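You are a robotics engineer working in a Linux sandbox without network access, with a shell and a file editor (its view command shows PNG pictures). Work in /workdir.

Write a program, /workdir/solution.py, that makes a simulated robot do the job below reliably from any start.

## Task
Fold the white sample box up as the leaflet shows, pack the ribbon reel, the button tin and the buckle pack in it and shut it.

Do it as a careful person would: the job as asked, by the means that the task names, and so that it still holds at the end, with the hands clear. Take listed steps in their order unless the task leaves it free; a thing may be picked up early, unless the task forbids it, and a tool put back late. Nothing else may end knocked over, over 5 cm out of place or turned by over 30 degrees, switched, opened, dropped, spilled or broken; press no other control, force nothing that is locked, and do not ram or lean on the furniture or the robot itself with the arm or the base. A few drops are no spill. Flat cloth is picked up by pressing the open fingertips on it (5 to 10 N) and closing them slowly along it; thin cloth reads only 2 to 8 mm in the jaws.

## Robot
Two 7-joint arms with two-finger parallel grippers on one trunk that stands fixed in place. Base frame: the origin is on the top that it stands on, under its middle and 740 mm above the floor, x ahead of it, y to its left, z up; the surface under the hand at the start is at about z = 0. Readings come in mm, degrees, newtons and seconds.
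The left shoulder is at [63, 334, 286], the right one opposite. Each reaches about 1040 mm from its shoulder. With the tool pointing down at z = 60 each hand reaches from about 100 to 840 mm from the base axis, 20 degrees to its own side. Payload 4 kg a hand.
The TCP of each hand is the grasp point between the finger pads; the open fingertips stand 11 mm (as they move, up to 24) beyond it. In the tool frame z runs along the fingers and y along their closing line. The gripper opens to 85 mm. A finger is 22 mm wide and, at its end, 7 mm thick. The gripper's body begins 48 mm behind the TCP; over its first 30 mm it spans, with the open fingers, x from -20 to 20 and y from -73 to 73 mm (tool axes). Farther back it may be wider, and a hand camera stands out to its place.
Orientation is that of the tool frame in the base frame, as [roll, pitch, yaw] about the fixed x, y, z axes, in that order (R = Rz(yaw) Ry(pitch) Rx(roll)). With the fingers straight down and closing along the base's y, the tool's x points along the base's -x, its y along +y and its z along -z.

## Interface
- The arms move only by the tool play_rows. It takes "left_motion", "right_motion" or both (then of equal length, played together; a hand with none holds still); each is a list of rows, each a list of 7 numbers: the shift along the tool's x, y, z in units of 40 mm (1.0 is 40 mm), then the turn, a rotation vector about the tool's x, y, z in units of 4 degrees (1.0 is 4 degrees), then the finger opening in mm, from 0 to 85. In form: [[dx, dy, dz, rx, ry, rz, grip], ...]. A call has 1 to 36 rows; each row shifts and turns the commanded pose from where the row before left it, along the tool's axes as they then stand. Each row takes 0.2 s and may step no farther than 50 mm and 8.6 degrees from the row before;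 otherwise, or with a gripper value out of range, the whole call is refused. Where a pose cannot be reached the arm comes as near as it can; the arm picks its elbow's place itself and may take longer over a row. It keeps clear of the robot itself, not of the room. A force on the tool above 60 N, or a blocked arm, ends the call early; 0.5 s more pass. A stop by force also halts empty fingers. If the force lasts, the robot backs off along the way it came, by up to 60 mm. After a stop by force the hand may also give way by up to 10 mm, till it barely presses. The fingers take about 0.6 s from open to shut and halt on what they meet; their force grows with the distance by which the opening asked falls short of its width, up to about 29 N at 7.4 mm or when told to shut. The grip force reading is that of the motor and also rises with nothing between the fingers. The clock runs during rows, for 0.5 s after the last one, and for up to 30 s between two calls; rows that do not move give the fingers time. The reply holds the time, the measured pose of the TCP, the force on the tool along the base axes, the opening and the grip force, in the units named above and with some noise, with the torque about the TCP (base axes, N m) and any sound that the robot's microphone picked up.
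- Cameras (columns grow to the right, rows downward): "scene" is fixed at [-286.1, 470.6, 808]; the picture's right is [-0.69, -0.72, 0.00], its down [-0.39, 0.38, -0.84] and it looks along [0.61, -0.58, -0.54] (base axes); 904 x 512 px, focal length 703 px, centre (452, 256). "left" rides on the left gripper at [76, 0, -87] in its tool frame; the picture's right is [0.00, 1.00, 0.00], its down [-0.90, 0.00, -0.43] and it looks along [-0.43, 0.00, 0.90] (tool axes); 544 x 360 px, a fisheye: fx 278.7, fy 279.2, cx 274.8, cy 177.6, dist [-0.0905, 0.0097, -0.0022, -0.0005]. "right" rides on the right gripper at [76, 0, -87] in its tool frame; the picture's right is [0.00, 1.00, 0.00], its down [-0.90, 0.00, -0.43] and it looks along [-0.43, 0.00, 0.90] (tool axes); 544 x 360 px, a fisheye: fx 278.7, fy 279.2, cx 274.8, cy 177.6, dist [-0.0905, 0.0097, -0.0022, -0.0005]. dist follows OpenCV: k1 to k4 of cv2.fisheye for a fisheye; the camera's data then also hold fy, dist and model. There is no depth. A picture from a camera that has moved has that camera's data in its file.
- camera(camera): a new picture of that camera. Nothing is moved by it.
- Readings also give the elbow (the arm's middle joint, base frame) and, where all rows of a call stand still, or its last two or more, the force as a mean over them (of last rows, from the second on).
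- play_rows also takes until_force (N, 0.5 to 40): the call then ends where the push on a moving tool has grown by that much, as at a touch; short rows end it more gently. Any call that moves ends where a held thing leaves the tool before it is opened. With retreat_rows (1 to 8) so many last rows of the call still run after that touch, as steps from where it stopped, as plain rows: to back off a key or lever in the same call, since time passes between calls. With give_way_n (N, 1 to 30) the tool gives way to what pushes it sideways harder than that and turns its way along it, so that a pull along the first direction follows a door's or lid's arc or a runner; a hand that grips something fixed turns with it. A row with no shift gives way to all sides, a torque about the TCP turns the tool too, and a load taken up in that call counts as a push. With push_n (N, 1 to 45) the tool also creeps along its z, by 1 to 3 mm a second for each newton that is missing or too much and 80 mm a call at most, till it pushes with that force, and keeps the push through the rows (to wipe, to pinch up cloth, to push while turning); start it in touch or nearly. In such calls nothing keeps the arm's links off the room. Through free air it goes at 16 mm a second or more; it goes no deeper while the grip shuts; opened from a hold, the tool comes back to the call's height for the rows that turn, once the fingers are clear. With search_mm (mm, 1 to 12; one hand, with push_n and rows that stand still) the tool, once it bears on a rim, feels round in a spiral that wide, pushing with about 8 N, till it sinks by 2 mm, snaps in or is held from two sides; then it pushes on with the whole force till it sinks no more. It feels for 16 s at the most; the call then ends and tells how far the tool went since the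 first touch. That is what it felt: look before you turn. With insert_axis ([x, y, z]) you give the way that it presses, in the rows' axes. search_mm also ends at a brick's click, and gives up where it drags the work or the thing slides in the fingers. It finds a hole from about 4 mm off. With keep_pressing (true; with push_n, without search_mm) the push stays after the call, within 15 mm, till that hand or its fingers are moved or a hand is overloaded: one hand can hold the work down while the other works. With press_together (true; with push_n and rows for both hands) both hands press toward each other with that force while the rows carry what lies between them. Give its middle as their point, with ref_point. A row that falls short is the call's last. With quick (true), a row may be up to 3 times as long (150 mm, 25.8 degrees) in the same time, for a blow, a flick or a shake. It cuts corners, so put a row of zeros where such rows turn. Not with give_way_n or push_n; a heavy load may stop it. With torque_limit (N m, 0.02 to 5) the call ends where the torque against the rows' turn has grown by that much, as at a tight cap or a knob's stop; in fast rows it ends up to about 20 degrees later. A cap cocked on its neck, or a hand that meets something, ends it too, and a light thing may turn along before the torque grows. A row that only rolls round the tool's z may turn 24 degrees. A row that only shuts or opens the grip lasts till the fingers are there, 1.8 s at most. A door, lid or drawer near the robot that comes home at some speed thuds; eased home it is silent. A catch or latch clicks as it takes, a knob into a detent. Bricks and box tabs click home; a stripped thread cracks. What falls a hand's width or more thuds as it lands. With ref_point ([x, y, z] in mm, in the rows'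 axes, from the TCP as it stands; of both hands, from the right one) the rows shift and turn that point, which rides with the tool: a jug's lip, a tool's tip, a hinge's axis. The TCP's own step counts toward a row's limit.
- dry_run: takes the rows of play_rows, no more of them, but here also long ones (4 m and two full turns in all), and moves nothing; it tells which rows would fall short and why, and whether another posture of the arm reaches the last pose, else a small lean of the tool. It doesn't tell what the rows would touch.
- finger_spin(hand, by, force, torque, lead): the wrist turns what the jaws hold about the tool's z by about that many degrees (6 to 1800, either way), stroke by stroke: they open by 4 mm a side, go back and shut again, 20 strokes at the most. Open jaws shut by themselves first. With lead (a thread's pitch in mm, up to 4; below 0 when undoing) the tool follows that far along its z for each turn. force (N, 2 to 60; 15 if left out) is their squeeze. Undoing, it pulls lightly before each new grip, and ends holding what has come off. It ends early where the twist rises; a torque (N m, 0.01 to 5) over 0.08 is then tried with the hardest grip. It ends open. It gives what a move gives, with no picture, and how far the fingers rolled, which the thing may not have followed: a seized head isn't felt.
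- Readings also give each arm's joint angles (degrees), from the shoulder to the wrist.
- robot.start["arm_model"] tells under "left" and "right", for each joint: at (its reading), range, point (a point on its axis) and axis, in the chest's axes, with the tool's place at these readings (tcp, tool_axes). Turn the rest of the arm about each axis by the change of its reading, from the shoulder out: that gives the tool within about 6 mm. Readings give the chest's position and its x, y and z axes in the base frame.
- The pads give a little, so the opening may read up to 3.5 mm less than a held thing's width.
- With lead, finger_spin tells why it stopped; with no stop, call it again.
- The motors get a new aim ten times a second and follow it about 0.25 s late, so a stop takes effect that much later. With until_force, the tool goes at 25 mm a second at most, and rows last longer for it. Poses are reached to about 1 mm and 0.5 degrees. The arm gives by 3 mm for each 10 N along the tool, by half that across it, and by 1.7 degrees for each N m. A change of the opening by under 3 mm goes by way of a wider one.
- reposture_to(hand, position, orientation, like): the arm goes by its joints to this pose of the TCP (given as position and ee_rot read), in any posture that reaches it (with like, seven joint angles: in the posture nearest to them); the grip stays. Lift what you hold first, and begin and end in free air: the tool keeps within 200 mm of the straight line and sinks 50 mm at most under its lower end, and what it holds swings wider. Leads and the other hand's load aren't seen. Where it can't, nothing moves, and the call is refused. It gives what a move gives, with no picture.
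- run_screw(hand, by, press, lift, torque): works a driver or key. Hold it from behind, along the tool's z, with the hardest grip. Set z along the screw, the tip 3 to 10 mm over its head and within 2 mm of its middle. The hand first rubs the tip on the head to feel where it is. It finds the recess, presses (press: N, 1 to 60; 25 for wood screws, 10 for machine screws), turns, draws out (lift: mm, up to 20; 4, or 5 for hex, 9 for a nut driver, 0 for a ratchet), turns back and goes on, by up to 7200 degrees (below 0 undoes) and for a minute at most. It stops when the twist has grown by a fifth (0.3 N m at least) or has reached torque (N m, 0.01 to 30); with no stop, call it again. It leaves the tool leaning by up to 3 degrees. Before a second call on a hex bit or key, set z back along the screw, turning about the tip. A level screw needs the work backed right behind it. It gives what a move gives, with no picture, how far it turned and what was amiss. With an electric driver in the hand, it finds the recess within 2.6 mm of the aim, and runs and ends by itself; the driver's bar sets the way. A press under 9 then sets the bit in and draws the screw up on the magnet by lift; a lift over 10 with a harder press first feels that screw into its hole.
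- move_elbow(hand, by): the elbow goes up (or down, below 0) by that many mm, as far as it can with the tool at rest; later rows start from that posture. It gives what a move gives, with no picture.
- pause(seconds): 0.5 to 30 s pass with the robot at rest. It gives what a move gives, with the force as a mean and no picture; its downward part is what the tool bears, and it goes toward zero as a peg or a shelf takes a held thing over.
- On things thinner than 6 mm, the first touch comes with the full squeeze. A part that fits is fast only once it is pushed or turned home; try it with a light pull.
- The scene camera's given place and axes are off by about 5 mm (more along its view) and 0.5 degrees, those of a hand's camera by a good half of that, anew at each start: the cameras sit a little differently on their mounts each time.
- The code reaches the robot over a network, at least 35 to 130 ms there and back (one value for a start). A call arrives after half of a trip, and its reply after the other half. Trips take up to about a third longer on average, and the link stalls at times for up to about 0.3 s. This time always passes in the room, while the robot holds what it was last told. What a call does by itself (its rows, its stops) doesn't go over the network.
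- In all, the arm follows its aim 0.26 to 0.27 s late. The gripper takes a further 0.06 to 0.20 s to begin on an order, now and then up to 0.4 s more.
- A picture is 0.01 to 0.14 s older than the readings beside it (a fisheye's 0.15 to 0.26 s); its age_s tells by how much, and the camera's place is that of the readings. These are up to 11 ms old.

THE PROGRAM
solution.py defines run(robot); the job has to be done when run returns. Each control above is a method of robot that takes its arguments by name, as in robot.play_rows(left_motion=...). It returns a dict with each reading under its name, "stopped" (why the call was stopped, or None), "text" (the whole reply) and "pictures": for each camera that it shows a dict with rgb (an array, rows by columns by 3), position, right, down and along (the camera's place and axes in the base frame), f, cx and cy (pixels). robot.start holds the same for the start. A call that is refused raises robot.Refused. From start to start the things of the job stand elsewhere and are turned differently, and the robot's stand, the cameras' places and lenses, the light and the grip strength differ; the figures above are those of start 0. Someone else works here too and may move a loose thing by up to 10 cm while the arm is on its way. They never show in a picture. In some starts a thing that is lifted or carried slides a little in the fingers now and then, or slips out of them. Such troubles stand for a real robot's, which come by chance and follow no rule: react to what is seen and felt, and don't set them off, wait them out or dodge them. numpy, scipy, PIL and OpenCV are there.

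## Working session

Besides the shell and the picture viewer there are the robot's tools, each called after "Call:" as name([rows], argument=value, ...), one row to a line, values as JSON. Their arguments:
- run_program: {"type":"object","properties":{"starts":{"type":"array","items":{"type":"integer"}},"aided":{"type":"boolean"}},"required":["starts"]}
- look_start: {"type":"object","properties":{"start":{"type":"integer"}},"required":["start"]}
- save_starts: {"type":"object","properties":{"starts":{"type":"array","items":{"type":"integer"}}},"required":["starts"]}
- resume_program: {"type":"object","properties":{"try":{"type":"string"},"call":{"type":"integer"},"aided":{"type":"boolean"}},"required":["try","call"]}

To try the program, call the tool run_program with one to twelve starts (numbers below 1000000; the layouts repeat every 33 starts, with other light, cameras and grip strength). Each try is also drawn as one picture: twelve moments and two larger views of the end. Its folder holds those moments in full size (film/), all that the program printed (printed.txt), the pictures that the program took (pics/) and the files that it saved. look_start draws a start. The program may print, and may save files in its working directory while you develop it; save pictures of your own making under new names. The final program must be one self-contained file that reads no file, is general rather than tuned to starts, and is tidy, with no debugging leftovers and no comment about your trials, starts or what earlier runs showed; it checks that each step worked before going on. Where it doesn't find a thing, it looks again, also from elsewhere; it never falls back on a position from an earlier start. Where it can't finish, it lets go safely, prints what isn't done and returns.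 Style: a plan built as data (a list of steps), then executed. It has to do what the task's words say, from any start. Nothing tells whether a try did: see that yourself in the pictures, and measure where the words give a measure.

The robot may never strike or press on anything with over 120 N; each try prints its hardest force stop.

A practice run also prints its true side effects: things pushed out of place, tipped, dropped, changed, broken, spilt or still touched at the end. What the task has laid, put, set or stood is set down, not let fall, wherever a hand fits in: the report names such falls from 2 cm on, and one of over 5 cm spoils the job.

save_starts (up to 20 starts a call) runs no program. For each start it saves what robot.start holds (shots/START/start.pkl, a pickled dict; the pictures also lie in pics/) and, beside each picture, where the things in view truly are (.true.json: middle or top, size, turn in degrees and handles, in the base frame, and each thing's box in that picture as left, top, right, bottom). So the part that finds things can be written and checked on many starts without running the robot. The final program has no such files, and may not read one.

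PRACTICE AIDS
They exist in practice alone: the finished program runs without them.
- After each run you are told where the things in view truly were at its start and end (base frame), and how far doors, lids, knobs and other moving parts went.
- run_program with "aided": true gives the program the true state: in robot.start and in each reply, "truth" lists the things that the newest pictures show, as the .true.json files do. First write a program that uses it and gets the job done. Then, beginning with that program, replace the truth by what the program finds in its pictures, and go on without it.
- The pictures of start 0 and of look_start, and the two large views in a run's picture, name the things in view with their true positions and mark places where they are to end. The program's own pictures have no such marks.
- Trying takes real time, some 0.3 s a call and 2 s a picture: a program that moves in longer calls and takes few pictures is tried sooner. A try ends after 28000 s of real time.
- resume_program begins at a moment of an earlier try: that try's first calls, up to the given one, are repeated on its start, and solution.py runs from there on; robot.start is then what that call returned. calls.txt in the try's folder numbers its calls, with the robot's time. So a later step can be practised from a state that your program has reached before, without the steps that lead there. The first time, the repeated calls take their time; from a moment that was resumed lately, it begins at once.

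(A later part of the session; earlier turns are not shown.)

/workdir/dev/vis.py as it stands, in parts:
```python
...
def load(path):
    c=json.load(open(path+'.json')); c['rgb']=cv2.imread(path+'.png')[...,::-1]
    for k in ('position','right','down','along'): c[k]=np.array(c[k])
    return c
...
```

```bash
cd /workdir; cat dev/d_sight.py; cat dev/z_dev.py; cat dev/mk.sh; cat dev/seg.sh; cat tmp/pl.sh
```

```text
# ---------------------------------------------------------------- seeing

CAMERAS = HANDS + ("scene",)


class View:
    """A picture as planes of lightness and colour; what the robot itself hides is NaN in them."""

    def __init__(self, camera, data, balls):
        self.camera = camera
        self.position = vec(*data["position"])
        self.axes = np.array([data[key] for key in ("right", "down", "along")])
        self.focal, self.centre = vec(data["f"], data.get("fy", data["f"])), vec(data["cx"], data["cy"])
        self.lens = data.get("dist")
        rgb = data["rgb"].astype(np.float32)
        red, green, blue = np.log(cv2.GaussianBlur(rgb, (0, 0), 1.2) + 4).transpose(2, 0, 1)
        self.light = np.log(cv2.GaussianBlur(rgb, (0, 0), 0.6).mean(2) + 4)
        self.green, self.warm, self.red = green - 0.58 * red - 0.42 * blue, red - blue, red - green
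        self.plain = (np.maximum(red, green) < np.log(246)) & (self.light > np.log(60)) & (self.warm < 0.48)
        self.rays = self.cast_rays()
        self.hidden = self.covered(balls)
        self.light[self.hidden] = np.nan
        self.planes = {}

    def bent(self, angle):
        """How far from the middle, in focal lengths, a ray at this angle to the axis lands."""
        if self.lens is None:
            return np.tan(np.minimum(angle, 1.4))
        return angle * np.polyval([*self.lens[::-1], 1], np.minimum(angle, 1.3) ** 2)

    def cast_rays(self):
        """The directions of every third pixel."""
        height, width = self.light.shape
        flat = (np.mgrid[1:height:3, 1:width:3][::-1].transpose(1, 2, 0) - self.centre) / self.focal
        angles = np.linspace(0, 1.3, 200)
        angle = np.interp(np.linalg.norm(flat, axis=2), self.bent(angles), angles)[..., None]
        return np.dstack([np.sin(angle) * unit(flat + 1e-9), np.cos(angle)]) @ self.axes

    def in_full(self, mask):
        return cv2.resize(mask.astype(np.uint8), self.light.shape[::-1], interpolation=cv2.INTER_NEAREST) > 0

    def covered(self, balls):
        to = balls[:, :3] - self.position
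        grazing = (to ** 2).sum(1) - balls[:, 3] ** 2
        apart = grazing > 45 ** 2
        return self.in_full((self.rays @ to[apart].T > np.sqrt(grazing[apart])).any(2) | (self.rays @ self.axes[2] < cos(59)))

    def bare_table(self, room):
        """The pixels that would show the table if the box were not there."""
        heights = np.arange(0, min(self.position[2], 280), 35)
        points = self.position + np.multiply.outer(heights - self.position[2], self.rays / np.minimum(self.rays[..., 2:], -1e-3))
        return self.in_full((room.on_table(points[0]) > 8) & (room.look_up(room.space, points) > 15).all(0)) & ~self.hidden

    def project(self, points, error=np.zeros(6)):
        """Pixels of points; error is the shift and turn of the camera on its mount."""
        q = ((points - self.position) @ self.axes.T - error[:3]) @ turn(error[3:])
        off_axis = np.hypot(q[..., :1], q[..., 1:2]) + 1e-9
        return self.centre + self.focal * q[..., :2] / off_axis * self.bent(np.arctan2(off_axis, q[..., 2:]))

    @staticmethod
    def read(plane, pixels):
        return cv2.remap(plane, pixels.astype(np.float32), None, cv2.INTER_LINEAR, borderValue=np.nan)


def mean_seen(values):
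    return np.nansum(values, 0) / np.maximum(np.isfinite(values).sum(0), 1)


def level_grid(middle, cells, step, z=0.0):
    """Points (x, y, 3) of a level square with so many cells each way from its middle."""
    grid = np.mgrid[-cells:cells + 1, -cells:cells + 1, :1][..., 0].transpose(1, 2, 0) * float(step)
    return grid + vec(middle[0], middle[1], z)


def match(evidence, points, weights, middle, span, yaws, step):
    """The pose within span of middle at which the weighted points gather the most evidence, and how much."""
    cells, rim = int(span / step), int(np.hypot(points[:, 0], points[:, 1]).max() / step) + 1
    scores = np.zeros((len(yaws), 2 * cells + 1, 2 * cells + 1))
    for z in np.unique(points[:, 2]):
        layer = evidence(level_grid(middle, cells + rim, step, z)).astype(np.float32)
        here = points[:, 2] == z
        for score, yaw in zip(scores, yaws):
            kernel = np.zeros((2 * rim + 1, 2 * rim + 1), np.float32)
            np.add.at(kernel, tuple(np.round(points[here] @ spin(yaw).T / step).astype(int).T[:2] + rim), weights[here])
            score += cv2.matchTemplate(layer, kernel, cv2.TM_CCORR)
    k, i, j = np.unravel_index(scores.argmax(), scores.shape)
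    return vec(middle[0] + (i - cells) * step, middle[1] + (j - cells) * step, yaws[k]), scores.max()


def pattern(outlines, band, step, z=0.0, depth=None):
    """Points in a flat shape (to some depth) that weigh 1 in all, and points round it that weigh -1."""
    grid = level_grid((0, 0), int((max(abs(o).max() for o in outlines) + band) / step) + 1, step, z)
    filled = ndimage.binary_closing(np.any([inside(o, grid) for o in outlines], 0))
    core = filled & (ndimage.distance_transform_edt(filled) * step <= (depth or np.inf))
    ring = ~filled & (ndimage.distance_transform_edt(~filled) * step <= band)
    return grid[core | ring], (core / core.sum() - ring / ring.sum())[core | ring]


THINGS = {"ribbon reel": disc(52), "button tin": disc(50), "buckle pack": oblong(42, 75)}
COLOURED = {"ribbon reel": [disc(43)], "button tin": [disc(50)],
            "buckle pack": [oblong(42, 20) + vec(0, y) for y in (-27.5, 27.5)]}
CREASES = [name for name in PANELS if name != "floor"]


def card_rim(step=7):
    """For each panel, points along its edge as cut and the direction out of the panel at each."""
    rims = {}
    for name, (*_, outline) in PANELS.items():
        corners = np.c_[outline, np.full(len(outline), CARD / 2)]
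        points, outward = [], []
        for a, b in zip(corners, np.roll(corners, -1, 0)):
            run = along(a, b, step)[1:-1]
            normal = np.cross(unit(b - a), Z)
            points += [*run]
            outward += [normal * np.sign(normal @ (a - corners.mean(0)))] * len(run)
        rims[name] = np.array(points), np.array(outward)
    tabs = rims["inner"][0]
    tabs[(tabs[:, 1] == INNER_END) & (abs(abs(tabs[:, 0]) - 53) < 18), 1] -= 2.8
    return rims


RIMS = card_rim()


def pierced(outline, eye, rays):
    """Which of the rays from an eye pass through a panel; all in the panel's own frame."""
    corners = np.c_[outline, np.zeros(len(outline))]
    normals = np.cross(np.roll(corners, -1, 0) - corners, Z)
    normals = np.vstack([normals * np.sign(normals[0] @ (corners[0] - corners.mean(0))), -Z, Z])
    gaps = ((np.vstack([corners, 0 * Z, CARD * Z]) - eye) * normals).sum(1)
    rates = rays @ normals.T + 1e-9
    return np.where(rates < 0, gaps / rates, 0).max(1) < np.where(rates > 0, gaps / rates, np.inf).min(1)


class Sight:
    """Finds things in pictures.  It keeps an estimate, with its spread, of the box's pose, of the angles
    of its creases and of how each camera sits on its mount."""

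    def __init__(self):
        self.state = np.zeros(3 + len(CREASES) + 6 * len(CAMERAS))
        self.spread = np.diag(np.r_[np.full(3 + len(CREASES), 0.2), [1.6, 1.6, 3.6, 0.2, 0.2, 0.25] * 2, 6, 6, 10, 0.6, 0.6, 0.6] ** 2)
        self.table_green, self.room = {}, None

    @property
    def box(self):
        return self.state[:3].copy()

    @property
    def angles(self):
        return dict(zip(CREASES, self.state[3:]))

    @staticmethod
    def mount(camera):
        return 3 + len(CREASES) + 6 * CAMERAS.index(camera) + np.arange(6)

    def expect(self, index, value, doubt):
        self.state[index] = value
        self.spread[index, :] = self.spread[:, index] = 0
        self.spread[index, index] = np.square(doubt)

    def expect_box(self, pose, doubt):
        self.expect([0, 1, 2], pose, vec(doubt, doubt, doubt / 3))

    def expect_angle(self, name, angle, doubt):
        self.expect(3 + CREASES.index(name), angle, doubt)

    def learn_table_colour(self, views):
        """For each camera: the table is the greenest of the large, dull areas."""
        for camera in CAMERAS:
            green = np.concatenate([v.green[v.plain & ~v.hidden] for v in views if v.camera == camera])
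            counts, edges = np.histogram(green, 200, (-0.1, 0.1))
            counts = ndimage.gaussian_filter1d(counts.astype(float), 2)
            peaks = np.flatnonzero((counts == ndimage.maximum_filter1d(counts, 9)) & (counts > 0.2 * counts.max()))
            self.table_green[camera] = edges[peaks[-1]]

    def plane(self, view, kind):
        """How much each pixel looks like a kind of thing."""
        if kind not in view.planes:
            view.planes[kind] = np.where(view.hidden, np.nan, self.likeness(view, kind)).astype(np.float32)
        return view.planes[kind].copy()

    def likeness(self, view, kind):
        tint = view.green - self.table_green[view.camera]
        table = view.plain & (abs(tint) < 0.014) & ~view.hidden
        usual, warmth = (np.median(view.light[table]), np.median(view.warm[table])) if table.sum() > 2000 else (5.0, 0.25)
        table &= view.light < usual + 0.27
        if kind == "table":
            return table
        if kind == "card":
            return 1.0 * (~table & (view.light > usual + 0.05) & (view.warm < 0.42)) - table
        if kind == "covered table":
            signs = [(view.light - usual - 0.28) / 0.04, (-0.011 - tint) / 0.005, (view.warm - warmth - 0.13) / 0.05]
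            return np.clip(np.max(signs, 0), -1, 1) * (view.light > usual - 1) * (view.bare_table(self.room) if self.room else 1)
        if kind == "board":
            value = np.clip((usual - view.light) / 0.3, -0.5, 1) + np.clip(tint / 0.025, -1, 1)
            return np.where((abs(tint) > 0.07) | (view.warm > 0.48), 1, value)
        if kind == "ribbon reel":
            return (view.red > 0.5) & (tint < -0.25) & (view.warm - view.red < 0.25)
        if kind == "button tin":
            return ndimage.binary_fill_holes((tint > 0.075) & (view.red < 0.03) & (abs(view.warm - 0.18) < 0.22))
        return (view.warm < -0.1) & (tint < -0.03)

    def pixels(self, view, points):
        return view.project(points, self.state[self.mount(view.camera)])

    def silhouette(self, view, angles=()):
        """Where the box should be in a view, with some of its creases at other angles."""
        mask = np.zeros(view.light.shape, np.uint8)
        for name, (R, t) in panel_frames({**self.angles, **dict(angles)}).items():
            border = self.pixels(view, place(self.box, BORDERS[name] @ R.T + t))
            cv2.fillPoly(mask, [np.round(border * 8).astype(np.int32)], 1, shift=3)
        return mask

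    def evidence(self, views, kind, at_box=None):
        """A function that tells how much points of the room look like a kind of thing in these views;
        at_box is what the box's own pixels are to count as."""
        planes = [self.plane(view, kind) for view in views]
        for view, plane in zip(views, planes if at_box is not None else []):
            plane[cv2.dilate(self.silhouette(view), np.ones((7, 7), np.uint8)) > view.hidden] = at_box
        return lambda points: mean_seen(np.array([v.read(plane, self.pixels(v, points)) for v, plane in zip(views, planes)]))

    def find_table(self, views):
        """The table's pose, with y toward either long edge."""
        evidence = self.evidence(views, "table")
        pose, _ = match(evidence, *pattern([TABLE], 80, 16), (0, 0), 800, np.arange(0, 180, 2.0), 16)
        return match(evidence, *pattern([TABLE], 24, 6, depth=24), pose, 42, pose[2] + np.arange(-3, 3.1, 0.5), 6)

    def find_leaflet(self, views, table):
        """The pose of the middle of the leaflet's lower edge, with y the way that it leans."""
        points, weights = pattern([oblong(LEAFLET_W, 264)], 33, 11)
        height = np.round((points[:, 1] + 132) / 33) / 9
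        points = points[:, :1] * X + (height + 1 / 18)[:, None] * LEAFLET_TOP
        points[:, 2] = np.maximum(points[:, 2], 0)
        evidence = self.evidence(views, "card", -1)
        yaws = table[2] + np.r_[np.arange(-48, 49, 6), np.arange(132, 229, 6)]
        pose, _ = match(evidence, points, weights, table, 500, yaws, 12)
        return match(evidence, points, weights, pose, 25, pose[2] + np.arange(-6, 6.1, 1.5), 5)

    def find_blank(self, views, table):
        outlines = [panel[3] for panel in PANELS.values()]
        evidence = self.evidence(views, "card")
        pose, _ = match(evidence, *pattern(outlines, 24, 8, depth=40), table, 600, np.arange(0, 360, 4.0), 8)
        return match(evidence, *pattern(outlines, 12, 3, depth=12), pose, 24, pose[2] + np.arange(-4, 4.1), 3)

    def find_thing(self, views, name, middle, span, base):
        """The pose of a trimming that rests at the height base."""
        evidence, top, round_ = self.evidence(views, name), base + THING_HEIGHT, len(THINGS[name]) > 4
        yaws = [0.0] if round_ else np.arange(0, 180, 12.0)
        pose, _ = match(evidence, *pattern(COLOURED[name], 20, 4, top), middle, span, yaws, 4)
        yaws = [0.0] if round_ else pose[2] + np.arange(-14, 15, 2)
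        return match(evidence, *pattern(COLOURED[name], 8, 1, top - 6), pose, 14, yaws, 1)

    def find_board(self, views, middle):
        return match(self.evidence(views, "board"), *pattern([BOARD], 12, 3, BOARD_HEIGHT, 18), middle, 120,
                     np.arange(0, 180, 2.0), 3)

    def find_clutter(self, views, table, leaflet, board):
        """Points of the table that it is covered at, by other things than the box, the leaflet and the board."""
        grid = place(table, level_grid((0, 0), 125, 6))
        covered = self.evidence(views, "table")(grid) < 0.08
        known = (cKDTree(place(self.box, card_points({}))).query(grid)[0] < 20) | (oblong_distance(BOARD, unplace(board, grid)) < 15)
        known |= oblong_distance(oblong(LEAFLET_W, LEAFLET_HEEL[1]), unplace(leaflet, grid) - LEAFLET_HEEL / 2) < 30
        known |= np.min([segment_distance(grid, a, b) - r for a, b, r in POLE + FEET], 0) < 15
        covered &= ~known & (oblong_distance(TABLE, unplace(table, grid)) < 0)
        return grid[ndimage.binary_opening(covered, np.ones((7, 7)))]

    def outline(self, view):
        """Where the box's outline should run in a view: a function of the state that gives its points in
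        the box frame, and the direction out of the box at each, in the picture."""
        eye, frames = unplace(self.box, view.position), panel_frames(self.angles)
        faces, ends, owners = [], [], []
        for name, (R, t) in frames.items():
            rim, outward = RIMS[name]
            sight = rim - (eye - t) @ R
            face = rim - CARD / 2 * np.sign(sight[:, 2] * (sight * outward).sum(1))[:, None] * Z
            past = unit(np.cross(sight, np.cross(outward, Z)))
            past *= np.sign((past * outward).sum(1))[:, None]
            faces.append(face)
            ends.append(np.array([face, face + np.cross(outward, Z), face + 0.4 * past]) @ R.T + t)
< truncated lines 282-298 >
... up to span, to where the outline best parts card from table."""
        planes = [self.plane(view, "covered table") for view in views]
        for step in (span / 12, span / 40):
            offsets = np.mgrid[-12:13, -12:13, -6:7].reshape(3, -1).T * vec(step, step, step / 3)
            poses, score = self.box + offsets, np.zeros(len(offsets))
            for view, plane in zip(views, planes):
                points, normal = self.outline(view)
                if len(normal):
                    at = self.pixels(view, place_each(poses, points(self.state)[::3]))
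                    across = (2 + 0.6 * step) * normal[::3]
                    score += np.nansum(view.read(plane, at - across) - view.read(plane, at + across), 1)
            self.expect_box(poses[score.argmax()], 1.5 * step)

    def favours(self, views, angles, rather_than):
        """From -1 to 1: how much better one set of angles than another explains the views."""
        votes = []
        for view in views:
            sign = self.silhouette(view, angles).astype(int) - self.silhouette(view, rather_than)
            clear = cv2.erode(np.uint8(sign != 0), np.ones((5, 5), np.uint8)) > view.hidden
            votes.append((sign * self.plane(view, "covered table"))[clear])
        votes = np.concatenate(votes)
        return votes.sum() / (np.count_nonzero(votes) + 200)

    def likeliest(self, views, candidates):
        """Of some sets of the creases' angles, the one that best parts card from table; or none, if none is
        clearly better than the estimate."""
        planes = [np.nan_to_num(self.plane(view, "covered table")) for view in views] if candidates else []

        def score(angles):
            return sum(np.vdot(self.silhouette(view, angles), plane) for view, plane in zip(views, planes)) + 100 * (not angles)
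        return max([{}, *candidates], key=score)

    def edges(self, view, reach):
        """Measures across the outline for a step in lightness that parts card from table.  Gives the offsets
        found, how they change with the state, and how many places were in view."""
        points, normal = self.outline(view)
        if not len(normal):
            return np.zeros(0), np.zeros((0, len(self.state))), 0

        def pixels(state):
            return view.project(place(state[:3], points(state)), state[self.mount(view.camera)])
        at = pixels(self.state)
        steps = np.arange(-reach - 5, reach + 5.1, 0.5)
        across = at[:, None] + steps[:, None] * normal[:, None]
        lines = np.exp(view.read(view.light, across[:, 6:-6]))
        seen = np.isfinite(lines).all(1)
        lines = np.nan_to_num(lines, nan=1.0)
        covered = np.nan_to_num(view.read(self.plane(view, "covered table"), across))
        parting = np.clip(ndimage.correlate1d(covered, np.repeat([1, 0, -1], (7, 3, 7)) / 14, 1)[:, 8:-8], 0, 1)
        fall, steps = (lines[:, :-4] - lines[:, 4:]) / lines.max(1, keepdims=True), steps[8:-8]
        merit = np.sqrt(abs(fall)) * np.where(fall > 0, 1, parting) * (0.3 + parting)
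        best = (merit * (1 - 0.5 * (steps / (reach + 1)) ** 2))[:, 2:-2].argmax(1) + 2
        peak = np.take_along_axis(fall, best[:, None] + np.arange(-2, 3), 1)
        peak *= np.sign(peak[:, 2:3])
        _, slope, curve = np.polynomial.polynomial.polyfit(np.linspace(-1, 1, 5), peak.T, 2)
        summit = -slope / np.minimum(2 * curve, -1e-6)
        offset = steps[best] + summit
        good = seen & (peak[:, 2] > 0.05) & (abs(summit) < 0.8) & (lines.min(1) > 40)
        slopes = np.zeros((len(at), len(self.state)))
        for i in np.r_[:3 + len(CREASES), self.mount(view.camera)]:
            slopes[:, i] = ((pixels(self.state + 0.1 * np.eye(len(self.state))[i]) - at) * normal).sum(1) / 0.1
        return offset[good], slopes[good], seen.sum()

    def fit(self, views):
        """Improves the estimate by the box's outline in these views.  Gives the share of the outline that
        agrees with it, and how many places of it were in view."""
        before, belief = self.state.copy(), np.linalg.inv(self.spread)
        for reach, scale in ((10, 4.0), (6, 2.0), (4, 1.0), (3, 0.7)):
            offsets, slopes, counts = zip(*[self.edges(view, reach) for view in views])
            offsets, slopes, change = np.concatenate(offsets), np.vstack(slopes), np.zeros(len(before))
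            for _ in range(6):
                misfit = offsets - slopes @ change
                weighted = slopes.T / (1 + (misfit / scale) ** 2) ** 2 / (2.5 * scale) ** 2
                knowledge = belief + weighted @ slopes
                change = np.linalg.solve(knowledge, weighted @ offsets + belief @ (before - self.state))
            self.state += change
        self.spread = np.linalg.inv(knowledge)
        return (abs(misfit) < 1.5).sum() / max(sum(counts), 1), sum(counts)


# ================================================================ development glue
import pickle, base64, traceback, sys
np.set_printoptions(precision=1, suppress=True, linewidth=220)
SHORT = {"front wall": "front", "wall top": "top", "inner wall": "inner", "back wall": "back", "lid flap": "flap",
         "left lid wing": "left wing", "right lid wing": "right wing", "": "box"}
LOG, LOOKS, DEV = open("log.txt", "w"), [], {}
def log(*a): print(*a, file=LOG, flush=True)
def abbr(n): return ''.join(w[0] for w in n.split()) if ' ' in n else n


class Spy:
    def __init__(self, robot, count=0):
        self.r, self.count, self.T, self.Refused, self.start, self.told, self.pics = robot, count, {}, robot.Refused, robot.start, {}, []
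        self.keep(robot.start)

    def keep(self, reply):
        self.seen = set()
        for t in reply.get("truth") or []:
            n = t["name"].replace("white sample box", "").strip()
            self.T[SHORT.get(n, n)] = t
            self.seen.add(SHORT.get(n, n))

    def true_box(self):
        b = self.T.get("box")
        return vec(*b["centre"][:2], b["yaw"]) if b else None

    def __getattr__(self, name):
        def call(**k):
            reply = getattr(self.r, name)(**k)
            self.count += 1
            self.keep(reply)
            if name == "dry_run":
                if "short" in reply["text"] or not DEV.get("dry"): log("  DRY", reply["text"][:200]); DEV["dry"] = 1
                return reply
            if name == "camera":
                self.pics.append(self.count)
                return reply
            job = DEV["job"]; f = sys._getframe(1); names = []
            while f and len(names) < 3:
                if f.f_code.co_name not in ("play", "shift", "wrapped", "call"): names.append(f.f_code.co_name)
                f = f.f_back
            s = f"  [{self.count} t{reply['clock']:.0f}] {'<'.join(names[:2])}"
            for hand in HANDS:
                if hand + "_motion" in k or name == "pause" and not (job.held and job.held[0] == hand):
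                    F = vec(*reply.get(hand + "_mean force", reply[hand + "_contact_force"]))
                    s += f" {hand[0].upper()}{unplace(job.box, vec(*reply[hand + '_position']))} F{F @ spin(job.box[2])} g{reply[hand + '_finger_gap']:.0f}"
            off = [round(np.linalg.norm(posture(h, vec(*reply[h + '_position'])[None], Rotation.from_euler('xyz', reply[h + '_ee_rot'], degrees=True).as_matrix()[None])[1][0] - reply[h + '_elbow'])) for h in HANDS]
            if max(off) > 60 or name == "move_elbow": s += f" E{off[0]}/{off[1]}"
            if job.held: s += f" H{reply[job.held[0] + '_contact_force'][2]:.0f}"
            if reply.get("heard"): s += f" HEARD {reply['heard']}"
            if reply.get("stopped"): s += " touch" if "as was asked" in reply["stopped"] else " STOP " + reply["stopped"][:110]
            m = re.search(r"\(row[^)]*short[^)]*\)", reply["text"]) or re.search(r".{0,50}(short|could not|can't).{0,50}", reply["text"])
            if m: s += " TEXT " + m[0][:90]; DEV["short"] = DEV.get("short", 0) + 1
            if "would meet" in reply["text"]:
                keep, job.arms.reply = job.arms.reply, reply
                a, b = (job.arms.centres(h)[0] for h in HANDS); job.arms.reply = keep
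                G = cdist(a, b) - ARM_RADII - ARM_RADII[:, None]; s += f" BALLS {G.min():.0f} {np.unravel_index(G.argmin(), G.shape)}".replace("np.int64", "")
                s += " elbow off " + str([round(np.linalg.norm(posture(h, *(x[None] for x in (vec(*reply[h + '_position']), Rotation.from_euler('xyz', reply[h + '_ee_rot'], degrees=True).as_matrix())))[1][0] - reply[h + '_elbow'])) for h in HANDS])
            ch = {n: t["now"] for n, t in self.T.items() if "now" in t and abs(t["now"] - self.told.get(n, 0)) > 1.5}
            self.told.update(ch)
            s += " | " + " ".join(f"{abbr(n)}={a:.0f}" for n, a in ch.items())
            if "box" in self.seen:
                b = self.true_box()
                if np.abs(b - self.told.get("_", 0)).max() > 2.5: s += f" box{b}"; self.told["_"] = b
                if self.T["box"]["tilt"] > 1: s += f" tilt{self.T['box']['tilt']}"
            log(s)
            return reply
        return call


def wrap_method(cls, name, before=None, after=None):
    plain = getattr(cls, name)
    def wrapped(self, *a, **k):
        token = before(self, *a, **k) if before else None
        try:
            out = plain(self, *a, **k)
        except (Trouble, Moved) as e:
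            if not getattr(e, "told", 0): e.told = 1; log(f"!! {name}: {type(e).__name__} {e}"); DEV["troubles"].append(f"{DEV['spy'].count}:{DEV.get('step')}:{str(e)[:40] or 'moved'}")
            raise
        if after: after(self, out, token, *a, **k)
        return out
    setattr(cls, name, wrapped)


def before_fit(sight, views):
    spy = DEV["spy"]
    LOOKS.append(dict(count=spy.count, calls=[v.call for v in views], cams=[v.camera for v in views], balls=[v.balls for v in views], state=sight.state.copy(), spread=sight.spread.copy(),
                      green=dict(sight.table_green), T=dict(spy.T), seen=set(spy.seen), step=DEV.get("step")))
    return sight.box
def after_fit(sight, out, old, views):
    spy = DEV["spy"]; b = spy.true_box(); s = f"  fit@{spy.count} share {out[0]:.2f} n{out[1]} moved{sight.box - old} sd{np.sqrt(np.diag(sight.spread)[:3])}"
    if b is not None and "box" in spy.seen:
        e = sight.box - b; e[2] = wrap(e[2]); s += f" ERR{e}"; DEV["err"].append(np.hypot(*e[:2]))
        s += " " + " ".join(f"{abbr(n)}:{a:.0f}/{spy.T[n]['now']:.0f}" for n, a in sight.angles.items() if n in spy.seen and abs(a - spy.T[n]["now"]) > 6)
    log(s)
wrap_method(Sight, "fit", before_fit, after_fit)
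wrap_method(Sight, "favours", None, lambda s, out, t, *a: log(f"  favours {out:.2f}"))
wrap_method(Sight, "search", lambda s, *a: s.box, lambda s, out, t, *a: log(f"  search moved {s.box - t}"))
def after_likely(s, out, t, views, cands):
    if cands: log("  likeliest", out, "true", {n: round(DEV["spy"].T[n]["now"]) for n in cands[0] if n in DEV["spy"].T})
wrap_method(Sight, "likeliest", None, after_likely)
def after_thing(s, out, t, views, name, *a):
    T = DEV["spy"].T.get(name)
    log(f"  find {name}@{DEV['spy'].count} {out[0]} score {out[1]:.2f}", T and f"true {T['centre']} yaw {T['yaw']} tilt {T['tilt']}")
wrap_method(Sight, "find_thing", None, after_thing)
def after_view(v, out, t, camera, data, balls): v.call, v.balls = DEV["spy"].count, balls
wrap_method(View, "__init__", None, after_view)
def before_step(job, step):
    DEV["step"] = abbr(step.name) + step.action[0]; log(f"== {step} at call {DEV['spy'].count}, box {job.box}")
for action in ("fold", "tuck_in", "curl", "lock", "swing_up", "shut", "pack"): wrap_method(Job, action, before_step)
def before_slide(job, legs):
    DEV["step"] = "slide"; DEV["slides"] += 1; log("== slide", *[f"{h} {g.P[-1]} {p[0]}->{p[-1]} ({len(p)})" for h, g, p in legs])
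wrap_method(Job, "slide", before_slide)
def save_state(job, todo):
    spy = DEV["spy"]
    state = dict(count=spy.count, T=spy.T, clock=job.arms.reply['clock'], sight={k: v for k, v in job.sight.__dict__.items() if k != 'room'}, room=DEV["room"], angles=job.angles, loose=job.loose, packed=job.packed,
                 placed=job.placed, held=job.held and job.held[0], gap=job.arms.gap, todo=[str(s) for s in todo])
    pickle.dump(state, open(f"state{spy.count:04d}.pkl", "wb")); pickle.dump(LOOKS, open("looks.pkl", "wb"))
    if DEV.get("until") and DEV["until"](job, todo): raise SystemExit
wrap_method(Job, "next_step", save_state)
def keep_room(room, *a): DEV["room"] = a
wrap_method(Room, "__init__", keep_room)
final_run, plain_init, plain_survey, plain_plan = run, Job.__init__, Job.survey, make_plan


def run(robot):
    global make_plan
    state = pickle.loads(base64.b64decode(STATE[min(STATE, key=lambda t: abs(t - robot.start["clock"] * 1.01))])) if STATE and robot.start["clock"] > 1 else None
    spy = Spy(robot, state["count"] if state else 0)
    DEV.update(spy=spy, troubles=[], err=[0], slides=0)
    def init(job, robot):
        plain_init(job, robot); DEV["job"] = job
        if state:
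            spy.T = {**state["T"], **spy.T}
            job.sight.__dict__.update(state["sight"]); job.room = job.sight.room = Room(*state["room"]); job.arms.gap = state["gap"]
            job.angles, job.loose, job.packed, job.placed = (state[k] for k in ("angles", "loose", "packed", "placed"))
            job.held = state["held"] and (state["held"], None)
            job.survey = lambda: None
    Job.__init__ = init
    if state: make_plan = lambda: [s for s in plain_plan() if str(s) in state["todo"] or s.name == "front" and "roll and lock: front" in state["todo"]]
    try:
        final_run(spy)
    except SystemExit:
        pass
    except Exception:
        log(traceback.format_exc()); print(traceback.format_exc()[-500:])
    pickle.dump(LOOKS, open("looks.pkl", "wb"))
    print(f"calls {spy.count} t{DEV['job'].arms.reply['clock']:.0f} cpu{time.process_time():.0f} slides {DEV['slides']} maxerr {max(DEV['err']):.1f} short {DEV.get('short', 0)}", *DEV["troubles"][:8], sep="; ")
#!/bin/bash
# usage: mk.sh final | mk.sh [extra.py] [run_suffix@call ...]
cd /workdir
cat dev/a_core.py dev/d_sight.py dev/b_ways.py dev/e_plan.py dev/f_job.py > solution.py
if [ "$1" != final ]; then { cat dev/z_dev.py; echo; python3 dev/states.py "$@"; } >> solution.py; fi
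python3 -c "import ast;ast.parse(open('solution.py').read())" && (python3 -m pyflakes solution.py 2>/dev/null | head); wc -c solution.py
#!/bin/bash
# seg.sh run_suffix from_pattern n [drop pattern]
d=$(ls -d /workdir/runs/*$1 | tail -1)
awk "/$2/,0" $d/log.txt | grep -vE "${4:-let_go|go<hover|come_down|park|stay<hold|hold<begin}" | sed -E 's/<work_through//; s/\[ +/[/g; s/ +/ /g; s/ t[0-9]+\]/]/; s/\. / /g; s/\.\]/]/g; s/ sd\[[^]]*\]//; s/stopped in row/row/; s/; the commanded pose.*one//' | cut -c1-${W:-170} | head -${3:-40}
#!/bin/bash
cd /workdir; export OMP_NUM_THREADS=1 OPENBLAS_NUM_THREADS=1
printf "%s\n" "$@" | timeout 570 xargs -P2 -n3 python3 tmp/t7.py 2>&1 | grep -v "^plan" | sort -n
```

```bash
cd /workdir; ls runs | tail -12; grep -nE "^==|^!!|TEXT|STOP|DRY" runs/070_start55/log.txt | cut -c1-220 | tail -60
```

```text
068_start50
068_start55
069_start33
069_start36
069_start47
069_start49
070_start33
070_start36
070_start49
070_start55
071_start36
072_start36
13:== fold: left side at call 15, box [119.7 161.  176.7]
24:  DRY every row is in reach
43:== slide right [-96.5 -10.1  49.8] [119.6 161.  176.8]->[ 319.6 -279.   176.8] (27)
60:== fold: right side at call 69, box [ 323.6 -277.6  176.8]
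92:== tuck in: right front ear at call 106, box [ 323.1 -276.2  176.8]
113:== tuck in: left front ear at call 132, box [ 323.7 -277.1  176.6]
134:== slide left [96.5  0.  52. ] [ 322.6 -277.   177.2]->[ 242.6 -117.    52.2] (26)
150:== tuck in: right back ear at call 173, box [ 242.9 -117.5   52.6]
167:== tuck in: left back ear at call 195, box [ 242.8 -117.1   52.6]
185:== curl: front at call 218, box [ 242.7 -117.5   52.5]
224:== lock: front at call 254, box [ 242.  -118.3   52.4]
242:== slide left [  0.  -83.2  52. ] [ 243.4 -117.4   52.7]->[ 283.4 -297.4  187.7] (28)
261:== fold: right wing at call 293, box [ 285.5 -297.1  187.6]
269:  [303 t465] hold<begin L[ -0.1 156.8  27.9] F[ 0.4 -0.9  2.9] g0 E32/71 H3 STOP stopped in row 1 (left hand): the arm was blocked (hand on something outside); the commanded pose is now the m | 
292:!! fold: Trouble the right wing has not stayed where it should
299:== fold: flap at call 338, box [ 286.5 -299.1  188.7]
310:  [351 t518] hold<begin L[ -8.7 161.8  28.6] F[-0.7 -0.4  1.4] g0 H1 STOP stopped in row 1 (left hand): the arm was blocked; the commanded pose is now the measured one | 
333:== fold: right wing at call 377, box [ 287.  -304.3  189.1]
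351:!! fold: Trouble the right wing has not stayed where it should
358:== fold: right wing at call 407, box [ 285.  -299.7  189.7]
383:!! fold: Trouble the right wing has not stayed where it should
390:== fold: right wing at call 446, box [ 285.6 -296.1  190. ]
399:  [457 t655] hold<begin L[ -7.5 161.3  27.6] F[ 0.1 -2.5  2.8] g0 H3 STOP stopped in row 1 (left hand): the arm was blocked (hand on something outside); the commanded pose is now the m | 
421:!! fold: Trouble the right wing has not stayed where it should
432:== fold: right wing at call 489, box [ 287.2 -300.7  190.9]
461:!! fold: Trouble the right wing has not stayed where it should
468:== slide left [-45.  -83.2  52. ] [ 286.8 -297.8  191.2]->[266.8  82.2 161.2] (23)
481:== fold: left wing at call 544, box [265.7  83.3 161.1]
520:== slide left [-45.  -83.2  52. ] [264.8  83.9 161.2]->[ 284.8 -276.1  191.2] (21)
538:== fold: right wing at call 597, box [ 282.5 -278.3  191.2]
574:== swing up: back at call 630, box [ 287.9 -283.4  192. ]
605:== pack: ribbon reel at call 657, box [ 283.3 -278.   192.6]
619:  [671 t965] go<hover L[-113.1 -236.5  253.7] F[ 0.4  0.4 -0.5] g52 E234/18 TEXT ow 24: joint 1 at its end (1 is at the shoulder); short by 14.0 mm and 7.0 degrees) | 
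620:  [672 t966] go<hover L[-112.8 -235.   252.6] F[ 0.5  0.5 -0.3] g52 E248/18 TEXT row 1: joint 1 at its end (1 is at the shoulder); short by 16.0 mm and 7.0 degrees) | 
622:  [674 t968] move<reach L[-113.4 -234.   252.5] F[-0.4 -0.7 -0.8] g52 E235/18 TEXT row 1: joint 1 at its end (1 is at the shoulder); short by 15.0 mm and 8.0 degrees) | 
623:!! pack: Trouble the left hand was stopped on its way
624:  [675 t969] touch<release L[-115.3 -234.6  233.7] F[ 0.   0.  -0.1] g52 E274/18 TEXT row 5: joint 1 at its end (1 is at the shoulder); short by 6.0 mm and 0.0 degrees) | 
625:  [676 t971] touch<release L[-116.6 -234.7  214.8] F[-0.3 -0.2 -0.8] g52 E274/18 TEXT row 5: joint 1 at its end (1 is at the shoulder); short by 6.0 mm and 1.0 degrees) | 
626:  [677 t972] touch<release L[-117.4 -234.   210.2] F[ 0.9 -0.4 -0.4] g52 E280/18 TEXT row 2: joint 1 at its end (1 is at the shoulder); short by 5.0 mm and 0.0 degrees) | 
627:  [678 t973] touch<release L[-118.6 -234.3  202. ] F[-0.2 -0.2 -0.2] g52 E259/18 TEXT row 3: joint 1 at its end (1 is at the shoulder); short by 6.0 mm and 0.0 degrees) | 
628:  [679 t974] touch<release L[-120.2 -234.1  191.4] F[ 0.2 -0.4 -0.4] g52 E273/18 TEXT row 3: joint 1 at its end (1 is at the shoulder); short by 7.0 mm and 1.0 degrees) | 
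629:  [680 t976] touch<release L[-121.2 -234.6  181.9] F[ 0.6 -0.8 -0.6] g52 E276/18 TEXT row 3: joint 1 at its end (1 is at the shoulder); short by 5.0 mm and 0.0 degrees) | 
630:  [681 t977] touch<release L[-123.4 -233.9  174. ] F[ 0.5 -0.2  0.3] g52 E287/18 TEXT row 3: joint 1 at its end (1 is at the shoulder); short by 6.0 mm and 1.0 degrees) | 
631:  [682 t978] touch<release L[-124.5 -234.2  164.4] F[-0.4 -0.2 -0.1] g52 E275/18 TEXT row 3: joint 1 at its end (1 is at the shoulder); short by 7.0 mm and 1.0 degrees) | 
635:  [686 t982] park<overview L[-124.2 -232.9  170. ] F[0.7 0.  0. ] g72 E302/18 TEXT row 1: joint 1 at its end (1 is at the shoulder); short by 11.0 mm and 5.0 degrees) | 
645:== pack: ribbon reel at call 690, box [ 283.6 -277.7  192.5]
646:  [691 t988] park<overview L[-124.1 -232.3  171. ] F[-0.3 -0.1  0.1] g72 E299/5 TEXT row 1: joint 1 at its end (1 is at the shoulder); short by 23.0 mm and 8.0 degrees) | 
649:  [696 t992] park<overview L[-120.1 -232.7  176.2] F[ 0.7 -0.2 -0.3] g72 E303/6 TEXT row 1: joint 1 at its end (1 is at the shoulder); short by 8.0 mm and 4.0 degrees) | 
655:!! pack: Trouble the ribbon reel is not to be seen
668:== pack: ribbon reel at call 712, box [ 282.8 -277.6  192.7]
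678:!! pack: Trouble the ribbon reel is not to be seen
691:== pack: ribbon reel at call 734, box [ 283.8 -278.2  192.6]
701:!! pack: Trouble the ribbon reel is not to be seen
714:== pack: ribbon reel at call 756, box [ 284.2 -278.2  192.5]
724:!! pack: Trouble the ribbon reel is not to be seen
737:== pack: ribbon reel at call 778, box [ 283.7 -278.4  192.6]
747:!! pack: Trouble the ribbon reel is not to be seen
```

```bash
cd /workdir; sed -n '261,298p' runs/070_start55/log.txt | cut -c1-200; echo ...; sed -n '605,656p' runs/070_start55/log.txt | cut -c1-200
```

```text
== fold: right wing at call 293, box [ 285.5 -297.1  187.6]
  [294 t456] go<hover L[ -2.1 133.8 123.5] F[ 0.1  1.  -1.1] g0 E54/73 | 
  fit@297 share 0.88 n320 moved[ 0.   0.1 -0.1] sd[0.8 0.4 0.2] ERR[ 0.5 -0.  -0.5] 
  [298 t459] move<come_down L[  2.2 133.   62.8] F[0.7 0.1 0.5] g0 E40/73 | 
  [299 t459] move<reach L[ -0.4 155.6  41.7] F[-0.9 -0.2  1.5] g0 E47/73 | 
  [300 t461] touch<come_down L[ -0.1 154.8  28.5] F[-0.7 -0.5  1.7] g0 E42/71 touch | 
  [301 t462] stay<hold L[ -0.8 157.8  26.8] F[ 1.1 -4.7 13.7] g0 E41/71 H22 |  box[ 286. -300. -172.]
  [302 t463] hold<begin L[ -0.6 157.5  26.6] F[ 0.9 -4.9 27. ] g0 E36/71 H27 | 
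  [303 t465] hold<begin L[ -0.1 156.8  27.9] F[ 0.4 -0.9  2.9] g0 E32/71 H3 STOP stopped in row 1 (left hand): the arm was blocked (hand on something outside); the commanded pose is now the m | 
  [304 t466] stay<hold L[ -1.2 161.3  26.3] F[ 1.2 -6.5 15.4] g0 E27/71 H24 |  box[ 288. -305. -172.]
  [305 t467] hold<begin L[ -1.1 161.   26.2] F[ 0.2  1.8 22.6] g0 E20/71 H23 | 
  [306 t469] go<hover R[118.7 254.  136.7] F[-0.2 -0.1  0.2] g61 H26 | 
  fit@309 share 0.83 n260 moved[ 2.8 -7.6 -0. ] sd[0.6 0.4 0.2] ERR[ 0.4  0.4 -0.5] 
  [311 t472] move<begin R[119.  257.   46.9] F[-0.7 -0.9  0.7] g61 H27 | 
  [312 t472] move<reach R[112.  255.9  25.2] F[-0.9  0.4  0. ] g61 H27 | 
  [313 t473] move<reach R[113.5 256.3  24.2] F[ 0.1  0.3 -0.6] g61 H28 | 
  [314 t474] move<reach R[113.5 256.   25.5] F[ 0.5  0.  -1.4] g61 H28 | 
  [315 t475] touch<lift_edge R[113.4 255.9  21.7] F[-0.7  0.7  0.2] g61 H28 touch | 
  [316 t476] lift_edge<fold R[105.2 256.7  20.9] F[ 6.7 -0.1  4.5] g62 H29 | 
  [317 t477] lift_edge<fold R[102.3 258.1  20.7] F[10.6  2.2  2.4] g62 H27 | 
  [318 t478] lift_edge<fold R[101.9 258.2  20.7] F[11.4  2.5  2.9] g62 H27 | 
  [319 t479] lift_edge<fold R[100.3 258.5  20.8] F[12.9  3.2  2.8] g62 H27 | 
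  [320 t480] move<lift_edge R[ 77.6 256.6  53.3] F[-0.4  0.3 -0.1] g61 H27 | 
  [321 t483] pause<fold R[ 77.8 256.6  53.1] F[ 0.1 -0.  -0.1] g61 H27 | 
  [322 t484] move<fold R[ 99.  256.5  67.7] F[ 0.  -0.5 -0.6] g61 H28 | 
  [323 t485] move<fold R[113.8 254.2  24.6] F[-0.4 -1.5  0.7] g61 H27 | 
  [324 t488] move<fold R[ 46.2 257.1  33. ] F[-0.4  0.8 -0.6] g35 H27 | 
  [325 t489] move<fold R[ 47.6 256.5  35. ] F[-1.  -0.1  0.2] g35 H27 | 
  [326 t494] pause<let_set R[ 47.5 256.2  34.8] F[-0.   0.1 -0.1] g35 H28 | 
  [327 t496] move<let_set R[ 87.4 255.5  90.8] F[ 0.1  0.2 -0.2] g35 H27 | 
  favours -0.79
!! fold: Trouble the right wing has not stayed where it should
  [331 t497] release<work_through R[ 87.7 254.5 110.1] F[ 0.1 -0.5 -0.3] g35 H27 | 
  [332 t498] let_go<release L[ -0.1 145.2  33.7] F[-0.2  0.6  0.2] g0 |  box[ 285. -299. -171.]
  [333 t499] let_go<release L[  0.  123.5  59. ] F[ 0.2 -0.3  0.2] g0 | 
  [334 t501] park<overview L[ -64.1 -160.1  300. ] F[ 0.5 -0.5 -0.4] g0 E88/11 | 
  [336 t504] park<overview R[ -6.4 176.8 298.1] F[ 0.1 -0.   0.3] g35 E89/10 | 
  fit@338 share 0.81 n382 moved[-1.9  5.5  1.2] sd[0.8 0.5 0.2] ERR[ 1.5 -0.1 -0.3] 
...
== pack: ribbon reel at call 657, box [ 283.3 -278.   192.6]
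  [658 t936] let_go<pack L[ 44.2 -45.4  49.3] F[ 0.5 -0.3  0.1] g0 | 
  [659 t937] let_go<pack L[ 42.7 -49.8  71.5] F[-0.4  0.9 -0.6] g0 | 
  [660 t946] go<hover L[-130.6 -899.1  128.2] F[-0.1 -1.   0.2] g76 E158/3 | 
  [661 t948] raise_elbow<go E46/3 | 
  [662 t949] move<reach L[-128. -905.  131.] F[ 0.2  0.3 -0.1] g76 | 
  find ribbon reel@663 [215. 627.   0.] score 0.87 true [213.0, 630.0, 19.0] yaw -165.0 tilt 0
  [664 t950] move<pick_up L[-132.6 -899.3  101.5] F[-0.5 -0.7  0.2] g76 | 
  [665 t952] move<reach L[-131.3 -899.1   58.9] F[-0.3 -0.3 -0.4] g76 | 
  [666 t952] move<reach L[-131.9 -898.1   58.5] F[0.3 0.7 0.9] g76 E61/3 | 
  [667 t954] pick_up<pack L[-131.3 -897.3   31.2] F[ 0.5  0.4 -0.1] g76 | 
  [668 t956] close<pick_up L[-131.4 -897.4   31.3] F[ 0.1 -0.1  0.2] g52 | 
  [669 t957] pick_up<pack L[-131.3 -897.4  105.4] F[ 0.2 -0.8 -0.3] g52 E67/3 | 
  [670 t959] park<make_room R[-49.8 259.6 301.3] F[-1.3  0.8 -0.1] g60 | 
  [671 t965] go<hover L[-113.1 -236.5  253.7] F[ 0.4  0.4 -0.5] g52 E234/18 TEXT ow 24: joint 1 at its end (1 is at the shoulder); short by 14.0 mm and 7.0 degrees) | 
  [672 t966] go<hover L[-112.8 -235.   252.6] F[ 0.5  0.5 -0.3] g52 E248/18 TEXT row 1: joint 1 at its end (1 is at the shoulder); short by 16.0 mm and 7.0 degrees) | 
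  [673 t967] raise_elbow<go E236/18 | 
  [674 t968] move<reach L[-113.4 -234.   252.5] F[-0.4 -0.7 -0.8] g52 E235/18 TEXT row 1: joint 1 at its end (1 is at the shoulder); short by 15.0 mm and 8.0 degrees) | 
!! pack: Trouble the left hand was stopped on its way
  [675 t969] touch<release L[-115.3 -234.6  233.7] F[ 0.   0.  -0.1] g52 E274/18 TEXT row 5: joint 1 at its end (1 is at the shoulder); short by 6.0 mm and 0.0 degrees) | 
  [676 t971] touch<release L[-116.6 -234.7  214.8] F[-0.3 -0.2 -0.8] g52 E274/18 TEXT row 5: joint 1 at its end (1 is at the shoulder); short by 6.0 mm and 1.0 degrees) | 
  [677 t972] touch<release L[-117.4 -234.   210.2] F[ 0.9 -0.4 -0.4] g52 E280/18 TEXT row 2: joint 1 at its end (1 is at the shoulder); short by 5.0 mm and 0.0 degrees) | 
  [678 t973] touch<release L[-118.6 -234.3  202. ] F[-0.2 -0.2 -0.2] g52 E259/18 TEXT row 3: joint 1 at its end (1 is at the shoulder); short by 6.0 mm and 0.0 degrees) | 
  [679 t974] touch<release L[-120.2 -234.1  191.4] F[ 0.2 -0.4 -0.4] g52 E273/18 TEXT row 3: joint 1 at its end (1 is at the shoulder); short by 7.0 mm and 1.0 degrees) | 
  [680 t976] touch<release L[-121.2 -234.6  181.9] F[ 0.6 -0.8 -0.6] g52 E276/18 TEXT row 3: joint 1 at its end (1 is at the shoulder); short by 5.0 mm and 0.0 degrees) | 
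  [681 t977] touch<release L[-123.4 -233.9  174. ] F[ 0.5 -0.2  0.3] g52 E287/18 TEXT row 3: joint 1 at its end (1 is at the shoulder); short by 6.0 mm and 1.0 degrees) | 
  [682 t978] touch<release L[-124.5 -234.2  164.4] F[-0.4 -0.2 -0.1] g52 E275/18 TEXT row 3: joint 1 at its end (1 is at the shoulder); short by 7.0 mm and 1.0 degrees) | 
  [683 t979] set_gap<release L[-124.5 -234.2  164.3] F[0.  0.  0.1] g72 E275/18 | 
  [684 t980] release<work_through L[-124.5 -234.2  164.3] F[ 0.2 -0.1 -0.1] g72 E275/18 | 
  [685 t981] release<work_through R[-49.8 259.3 301.3] F[0.  0.1 0.4] g60 E275/18 | 
  [686 t982] park<overview L[-124.2 -232.9  170. ] F[0.7 0.  0. ] g72 E302/18 TEXT row 1: joint 1 at its end (1 is at the shoulder); short by 11.0 mm and 5.0 degrees) | 
  [688 t984] park<overview R[-24.  163.6 301.2] F[-0.5 -1.   0.3] g60 E301/5 | 
  likeliest {} true {'back': 16, 'lid': 5}
  fit@690 share 0.67 n424 moved[ 0.3  0.2 -0.1] sd[0.8 0.9 0.2] ERR[-0.4  1.3 -0.5] 
  search moved [0.4 0.4 0. ]
  likeliest {'back': 24, 'lid': -8} true {'back': 16, 'lid': 5}
  fit@690 share 0.63 n421 moved[ 0.9 -0.8 -0. ] sd[0.8 0.9 0.3] ERR[ 0.6  0.6 -0.4] back:22/16 lid:-6/5
  search moved [0. 0. 0.]
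  likeliest {} true {'back': 16, 'lid': 5}
  fit@690 share 0.67 n424 moved[ 0.3  0.3 -0.1] sd[0.8 0.8 0.2] ERR[-0.4  1.3 -0.4] 
== pack: ribbon reel at call 690, box [ 283.6 -277.7  192.5]
  [691 t988] park<overview L[-124.1 -232.3  171. ] F[-0.3 -0.1  0.1] g72 E299/5 TEXT row 1: joint 1 at its end (1 is at the shoulder); short by 23.0 mm and 8.0 degrees) | 
  [693 t991] park<overview R[-56.2 -88.9 391. ] F[ 0.3 -0.7  0.5] g60 E299/6 | 
  find ribbon reel@695 [238.5 -58.2   0. ] score 0.02 true [277.0, -41.0, 10.0] yaw 170.0 tilt 180
  [696 t992] park<overview L[-120.1 -232.7  176.2] F[ 0.7 -0.2 -0.3] g72 E303/6 TEXT row 1: joint 1 at its end (1 is at the shoulder); short by 8.0 mm and 4.0 degrees) | 
  [698 t994] park<overview R[-56.5 -87.8 390.6] F[-0.7  0.6 -0.9] g60 E303/6 | 
  find ribbon reel@700 [238.5 -58.2   0. ] score 0.02 true [277.0, -41.0, 10.0] yaw 170.0 tilt 180
  [701 t1000] park<overview L[-136.4 -439.8  391. ] F[ 0.7  0.  -0.3] g72 E99/6 | 
  [703 t1001] park<overview R[-56.4 -88.  390.3] F[-0.1  0.  -1.8] g60 E99/3 | 
  find ribbon reel@705 [238.5 -58.2   0. ] score 0.02 true [277.0, -41.0, 10.0] yaw 170.0 tilt 180
!! pack: Trouble the ribbon reel is not to be seen
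  [706 t1003] release<work_through L[-137.1 -439.5  391.3] F[ 0.1 -0.2 -0. ] g72 E99/3 | 
```

```bash
cd /workdir; ls runs/070_start55; grep -E "^ *(66[6-9]|67[0-4]) " runs/070_start55/calls.txt | cut -c1-400; python3 - <<'E'
import pickle
s=pickle.load(open('shots/0/start.pkl','rb'))
import pprint; pprint.pprint(s['arm_model'], width=200)
print([k for k in s])
E
```

```text
calls.txt
film
film.png
log.txt
looks.pkl
pics
printed.txt
solution.py
state0015.pkl
state0049.pkl
state0106.pkl
state0132.pkl
state0154.pkl
state0195.pkl
state0218.pkl
state0254.pkl
state0273.pkl
state0338.pkl
state0377.pkl
state0407.pkl
state0446.pkl
state0489.pkl
state0528.pkl
state0580.pkl
state0630.pkl
state0657.pkl
state0690.pkl
state0712.pkl
state0734.pkl
state0756.pkl
state0778.pkl
666 952.5 s play_rows
667 954.2 s play_rows
668 955.7 s play_rows
669 957.0 s play_rows
670 959.3 s play_rows
671 965.1 s play_rows
672 965.9 s play_rows
673 966.9 s move_elbow
674 967.7 s play_rows
{'left': {'at': [36.05, 45.33, -5.31, 37.0, 3.8, 97.77, 140.71],
          'axis': [[0.0, 0.0, -1.0], [0.5885, 0.8085, 0.0], [0.575, -0.4185, 0.703], [0.6385, 0.7668, -0.0658], [0.7671, -0.6271, 0.1353], [0.633, 0.7742, -0.0001], [0.0, -0.0001, -1.0]],
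          'point': [[60.0, 330.0, -128.3], [63.2, 334.3, 0.0], [187.9, 251.5, 147.9], [304.8, 158.5, 296.3], [460.6, 22.9, 324.9], [541.7, -43.7, 339.2], [541.6, -43.8, 171.7]],
          'range': [[-175.0, 175.0], [-126.0, 126.0], [-175.0, 175.0], [2.0, 145.0], [-175.0, 175.0], [-117.0, 117.0], [-175.0, 175.0]],
          'slides': [False, False, False, False, False, False, False],
          'tcp': [541.6, -43.8, 29.7],
          'tool_axes': [[-1.0, -0.0004, 0.0], [-0.0004, 1.0, -0.0001], [0.0, -0.0001, -1.0]]},
 'right': {'at': [11.53, 15.55, 48.28, 92.25, -11.83, 77.43, -141.69],
           'axis': [[0.0, 0.0, 1.0], [-0.1999, 0.9798, 0.0], [-0.2627, -0.0536, -0.9634], [0.5715, 0.7958, -0.2002], [-0.7665, 0.6048, 0.2162], [0.6194, 0.7851, 0.0], [-0.0012, 0.001, 1.0]],
           'point': [[60.0, -330.0, -128.3], [61.1, -335.3, 0.0], [117.6, -330.2, 202.7], [176.5, -313.9, 404.1], [339.9, -434.9, 357.8], [421.2, -498.8, 334.9], [421.6, -498.8, 167.4]],
           'range': [[-175.0, 175.0], [-126.0, 126.0], [-175.0, 175.0], [2.0, 145.0], [-175.0, 175.0], [-117.0, 117.0], [-175.0, 175.0]],
           'slides': [False, False, False, False, False, False, False],
           'tcp': [421.7, -499.0, 25.4],
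           'tool_axes': [[-1.0, -0.0007, -0.0012], [-0.0007, 1.0, -0.001], [0.0012, -0.001, -1.0]]}}
['stopped', 'text', 'clock', 'left_position', 'left_ee_rot', 'left_contact_force', 'left_moment', 'left_finger_gap', 'left_grip_force', 'left_joint angles', 'left_elbow', 'right_position', 'right_ee_rot', 'right_contact_force', 'right_moment', 'right_finger_gap', 'right_grip_force', 'right_joint angles', 'right_elbow', 'chest position', 'chest axes', 'pictures', 'arm_model']
```

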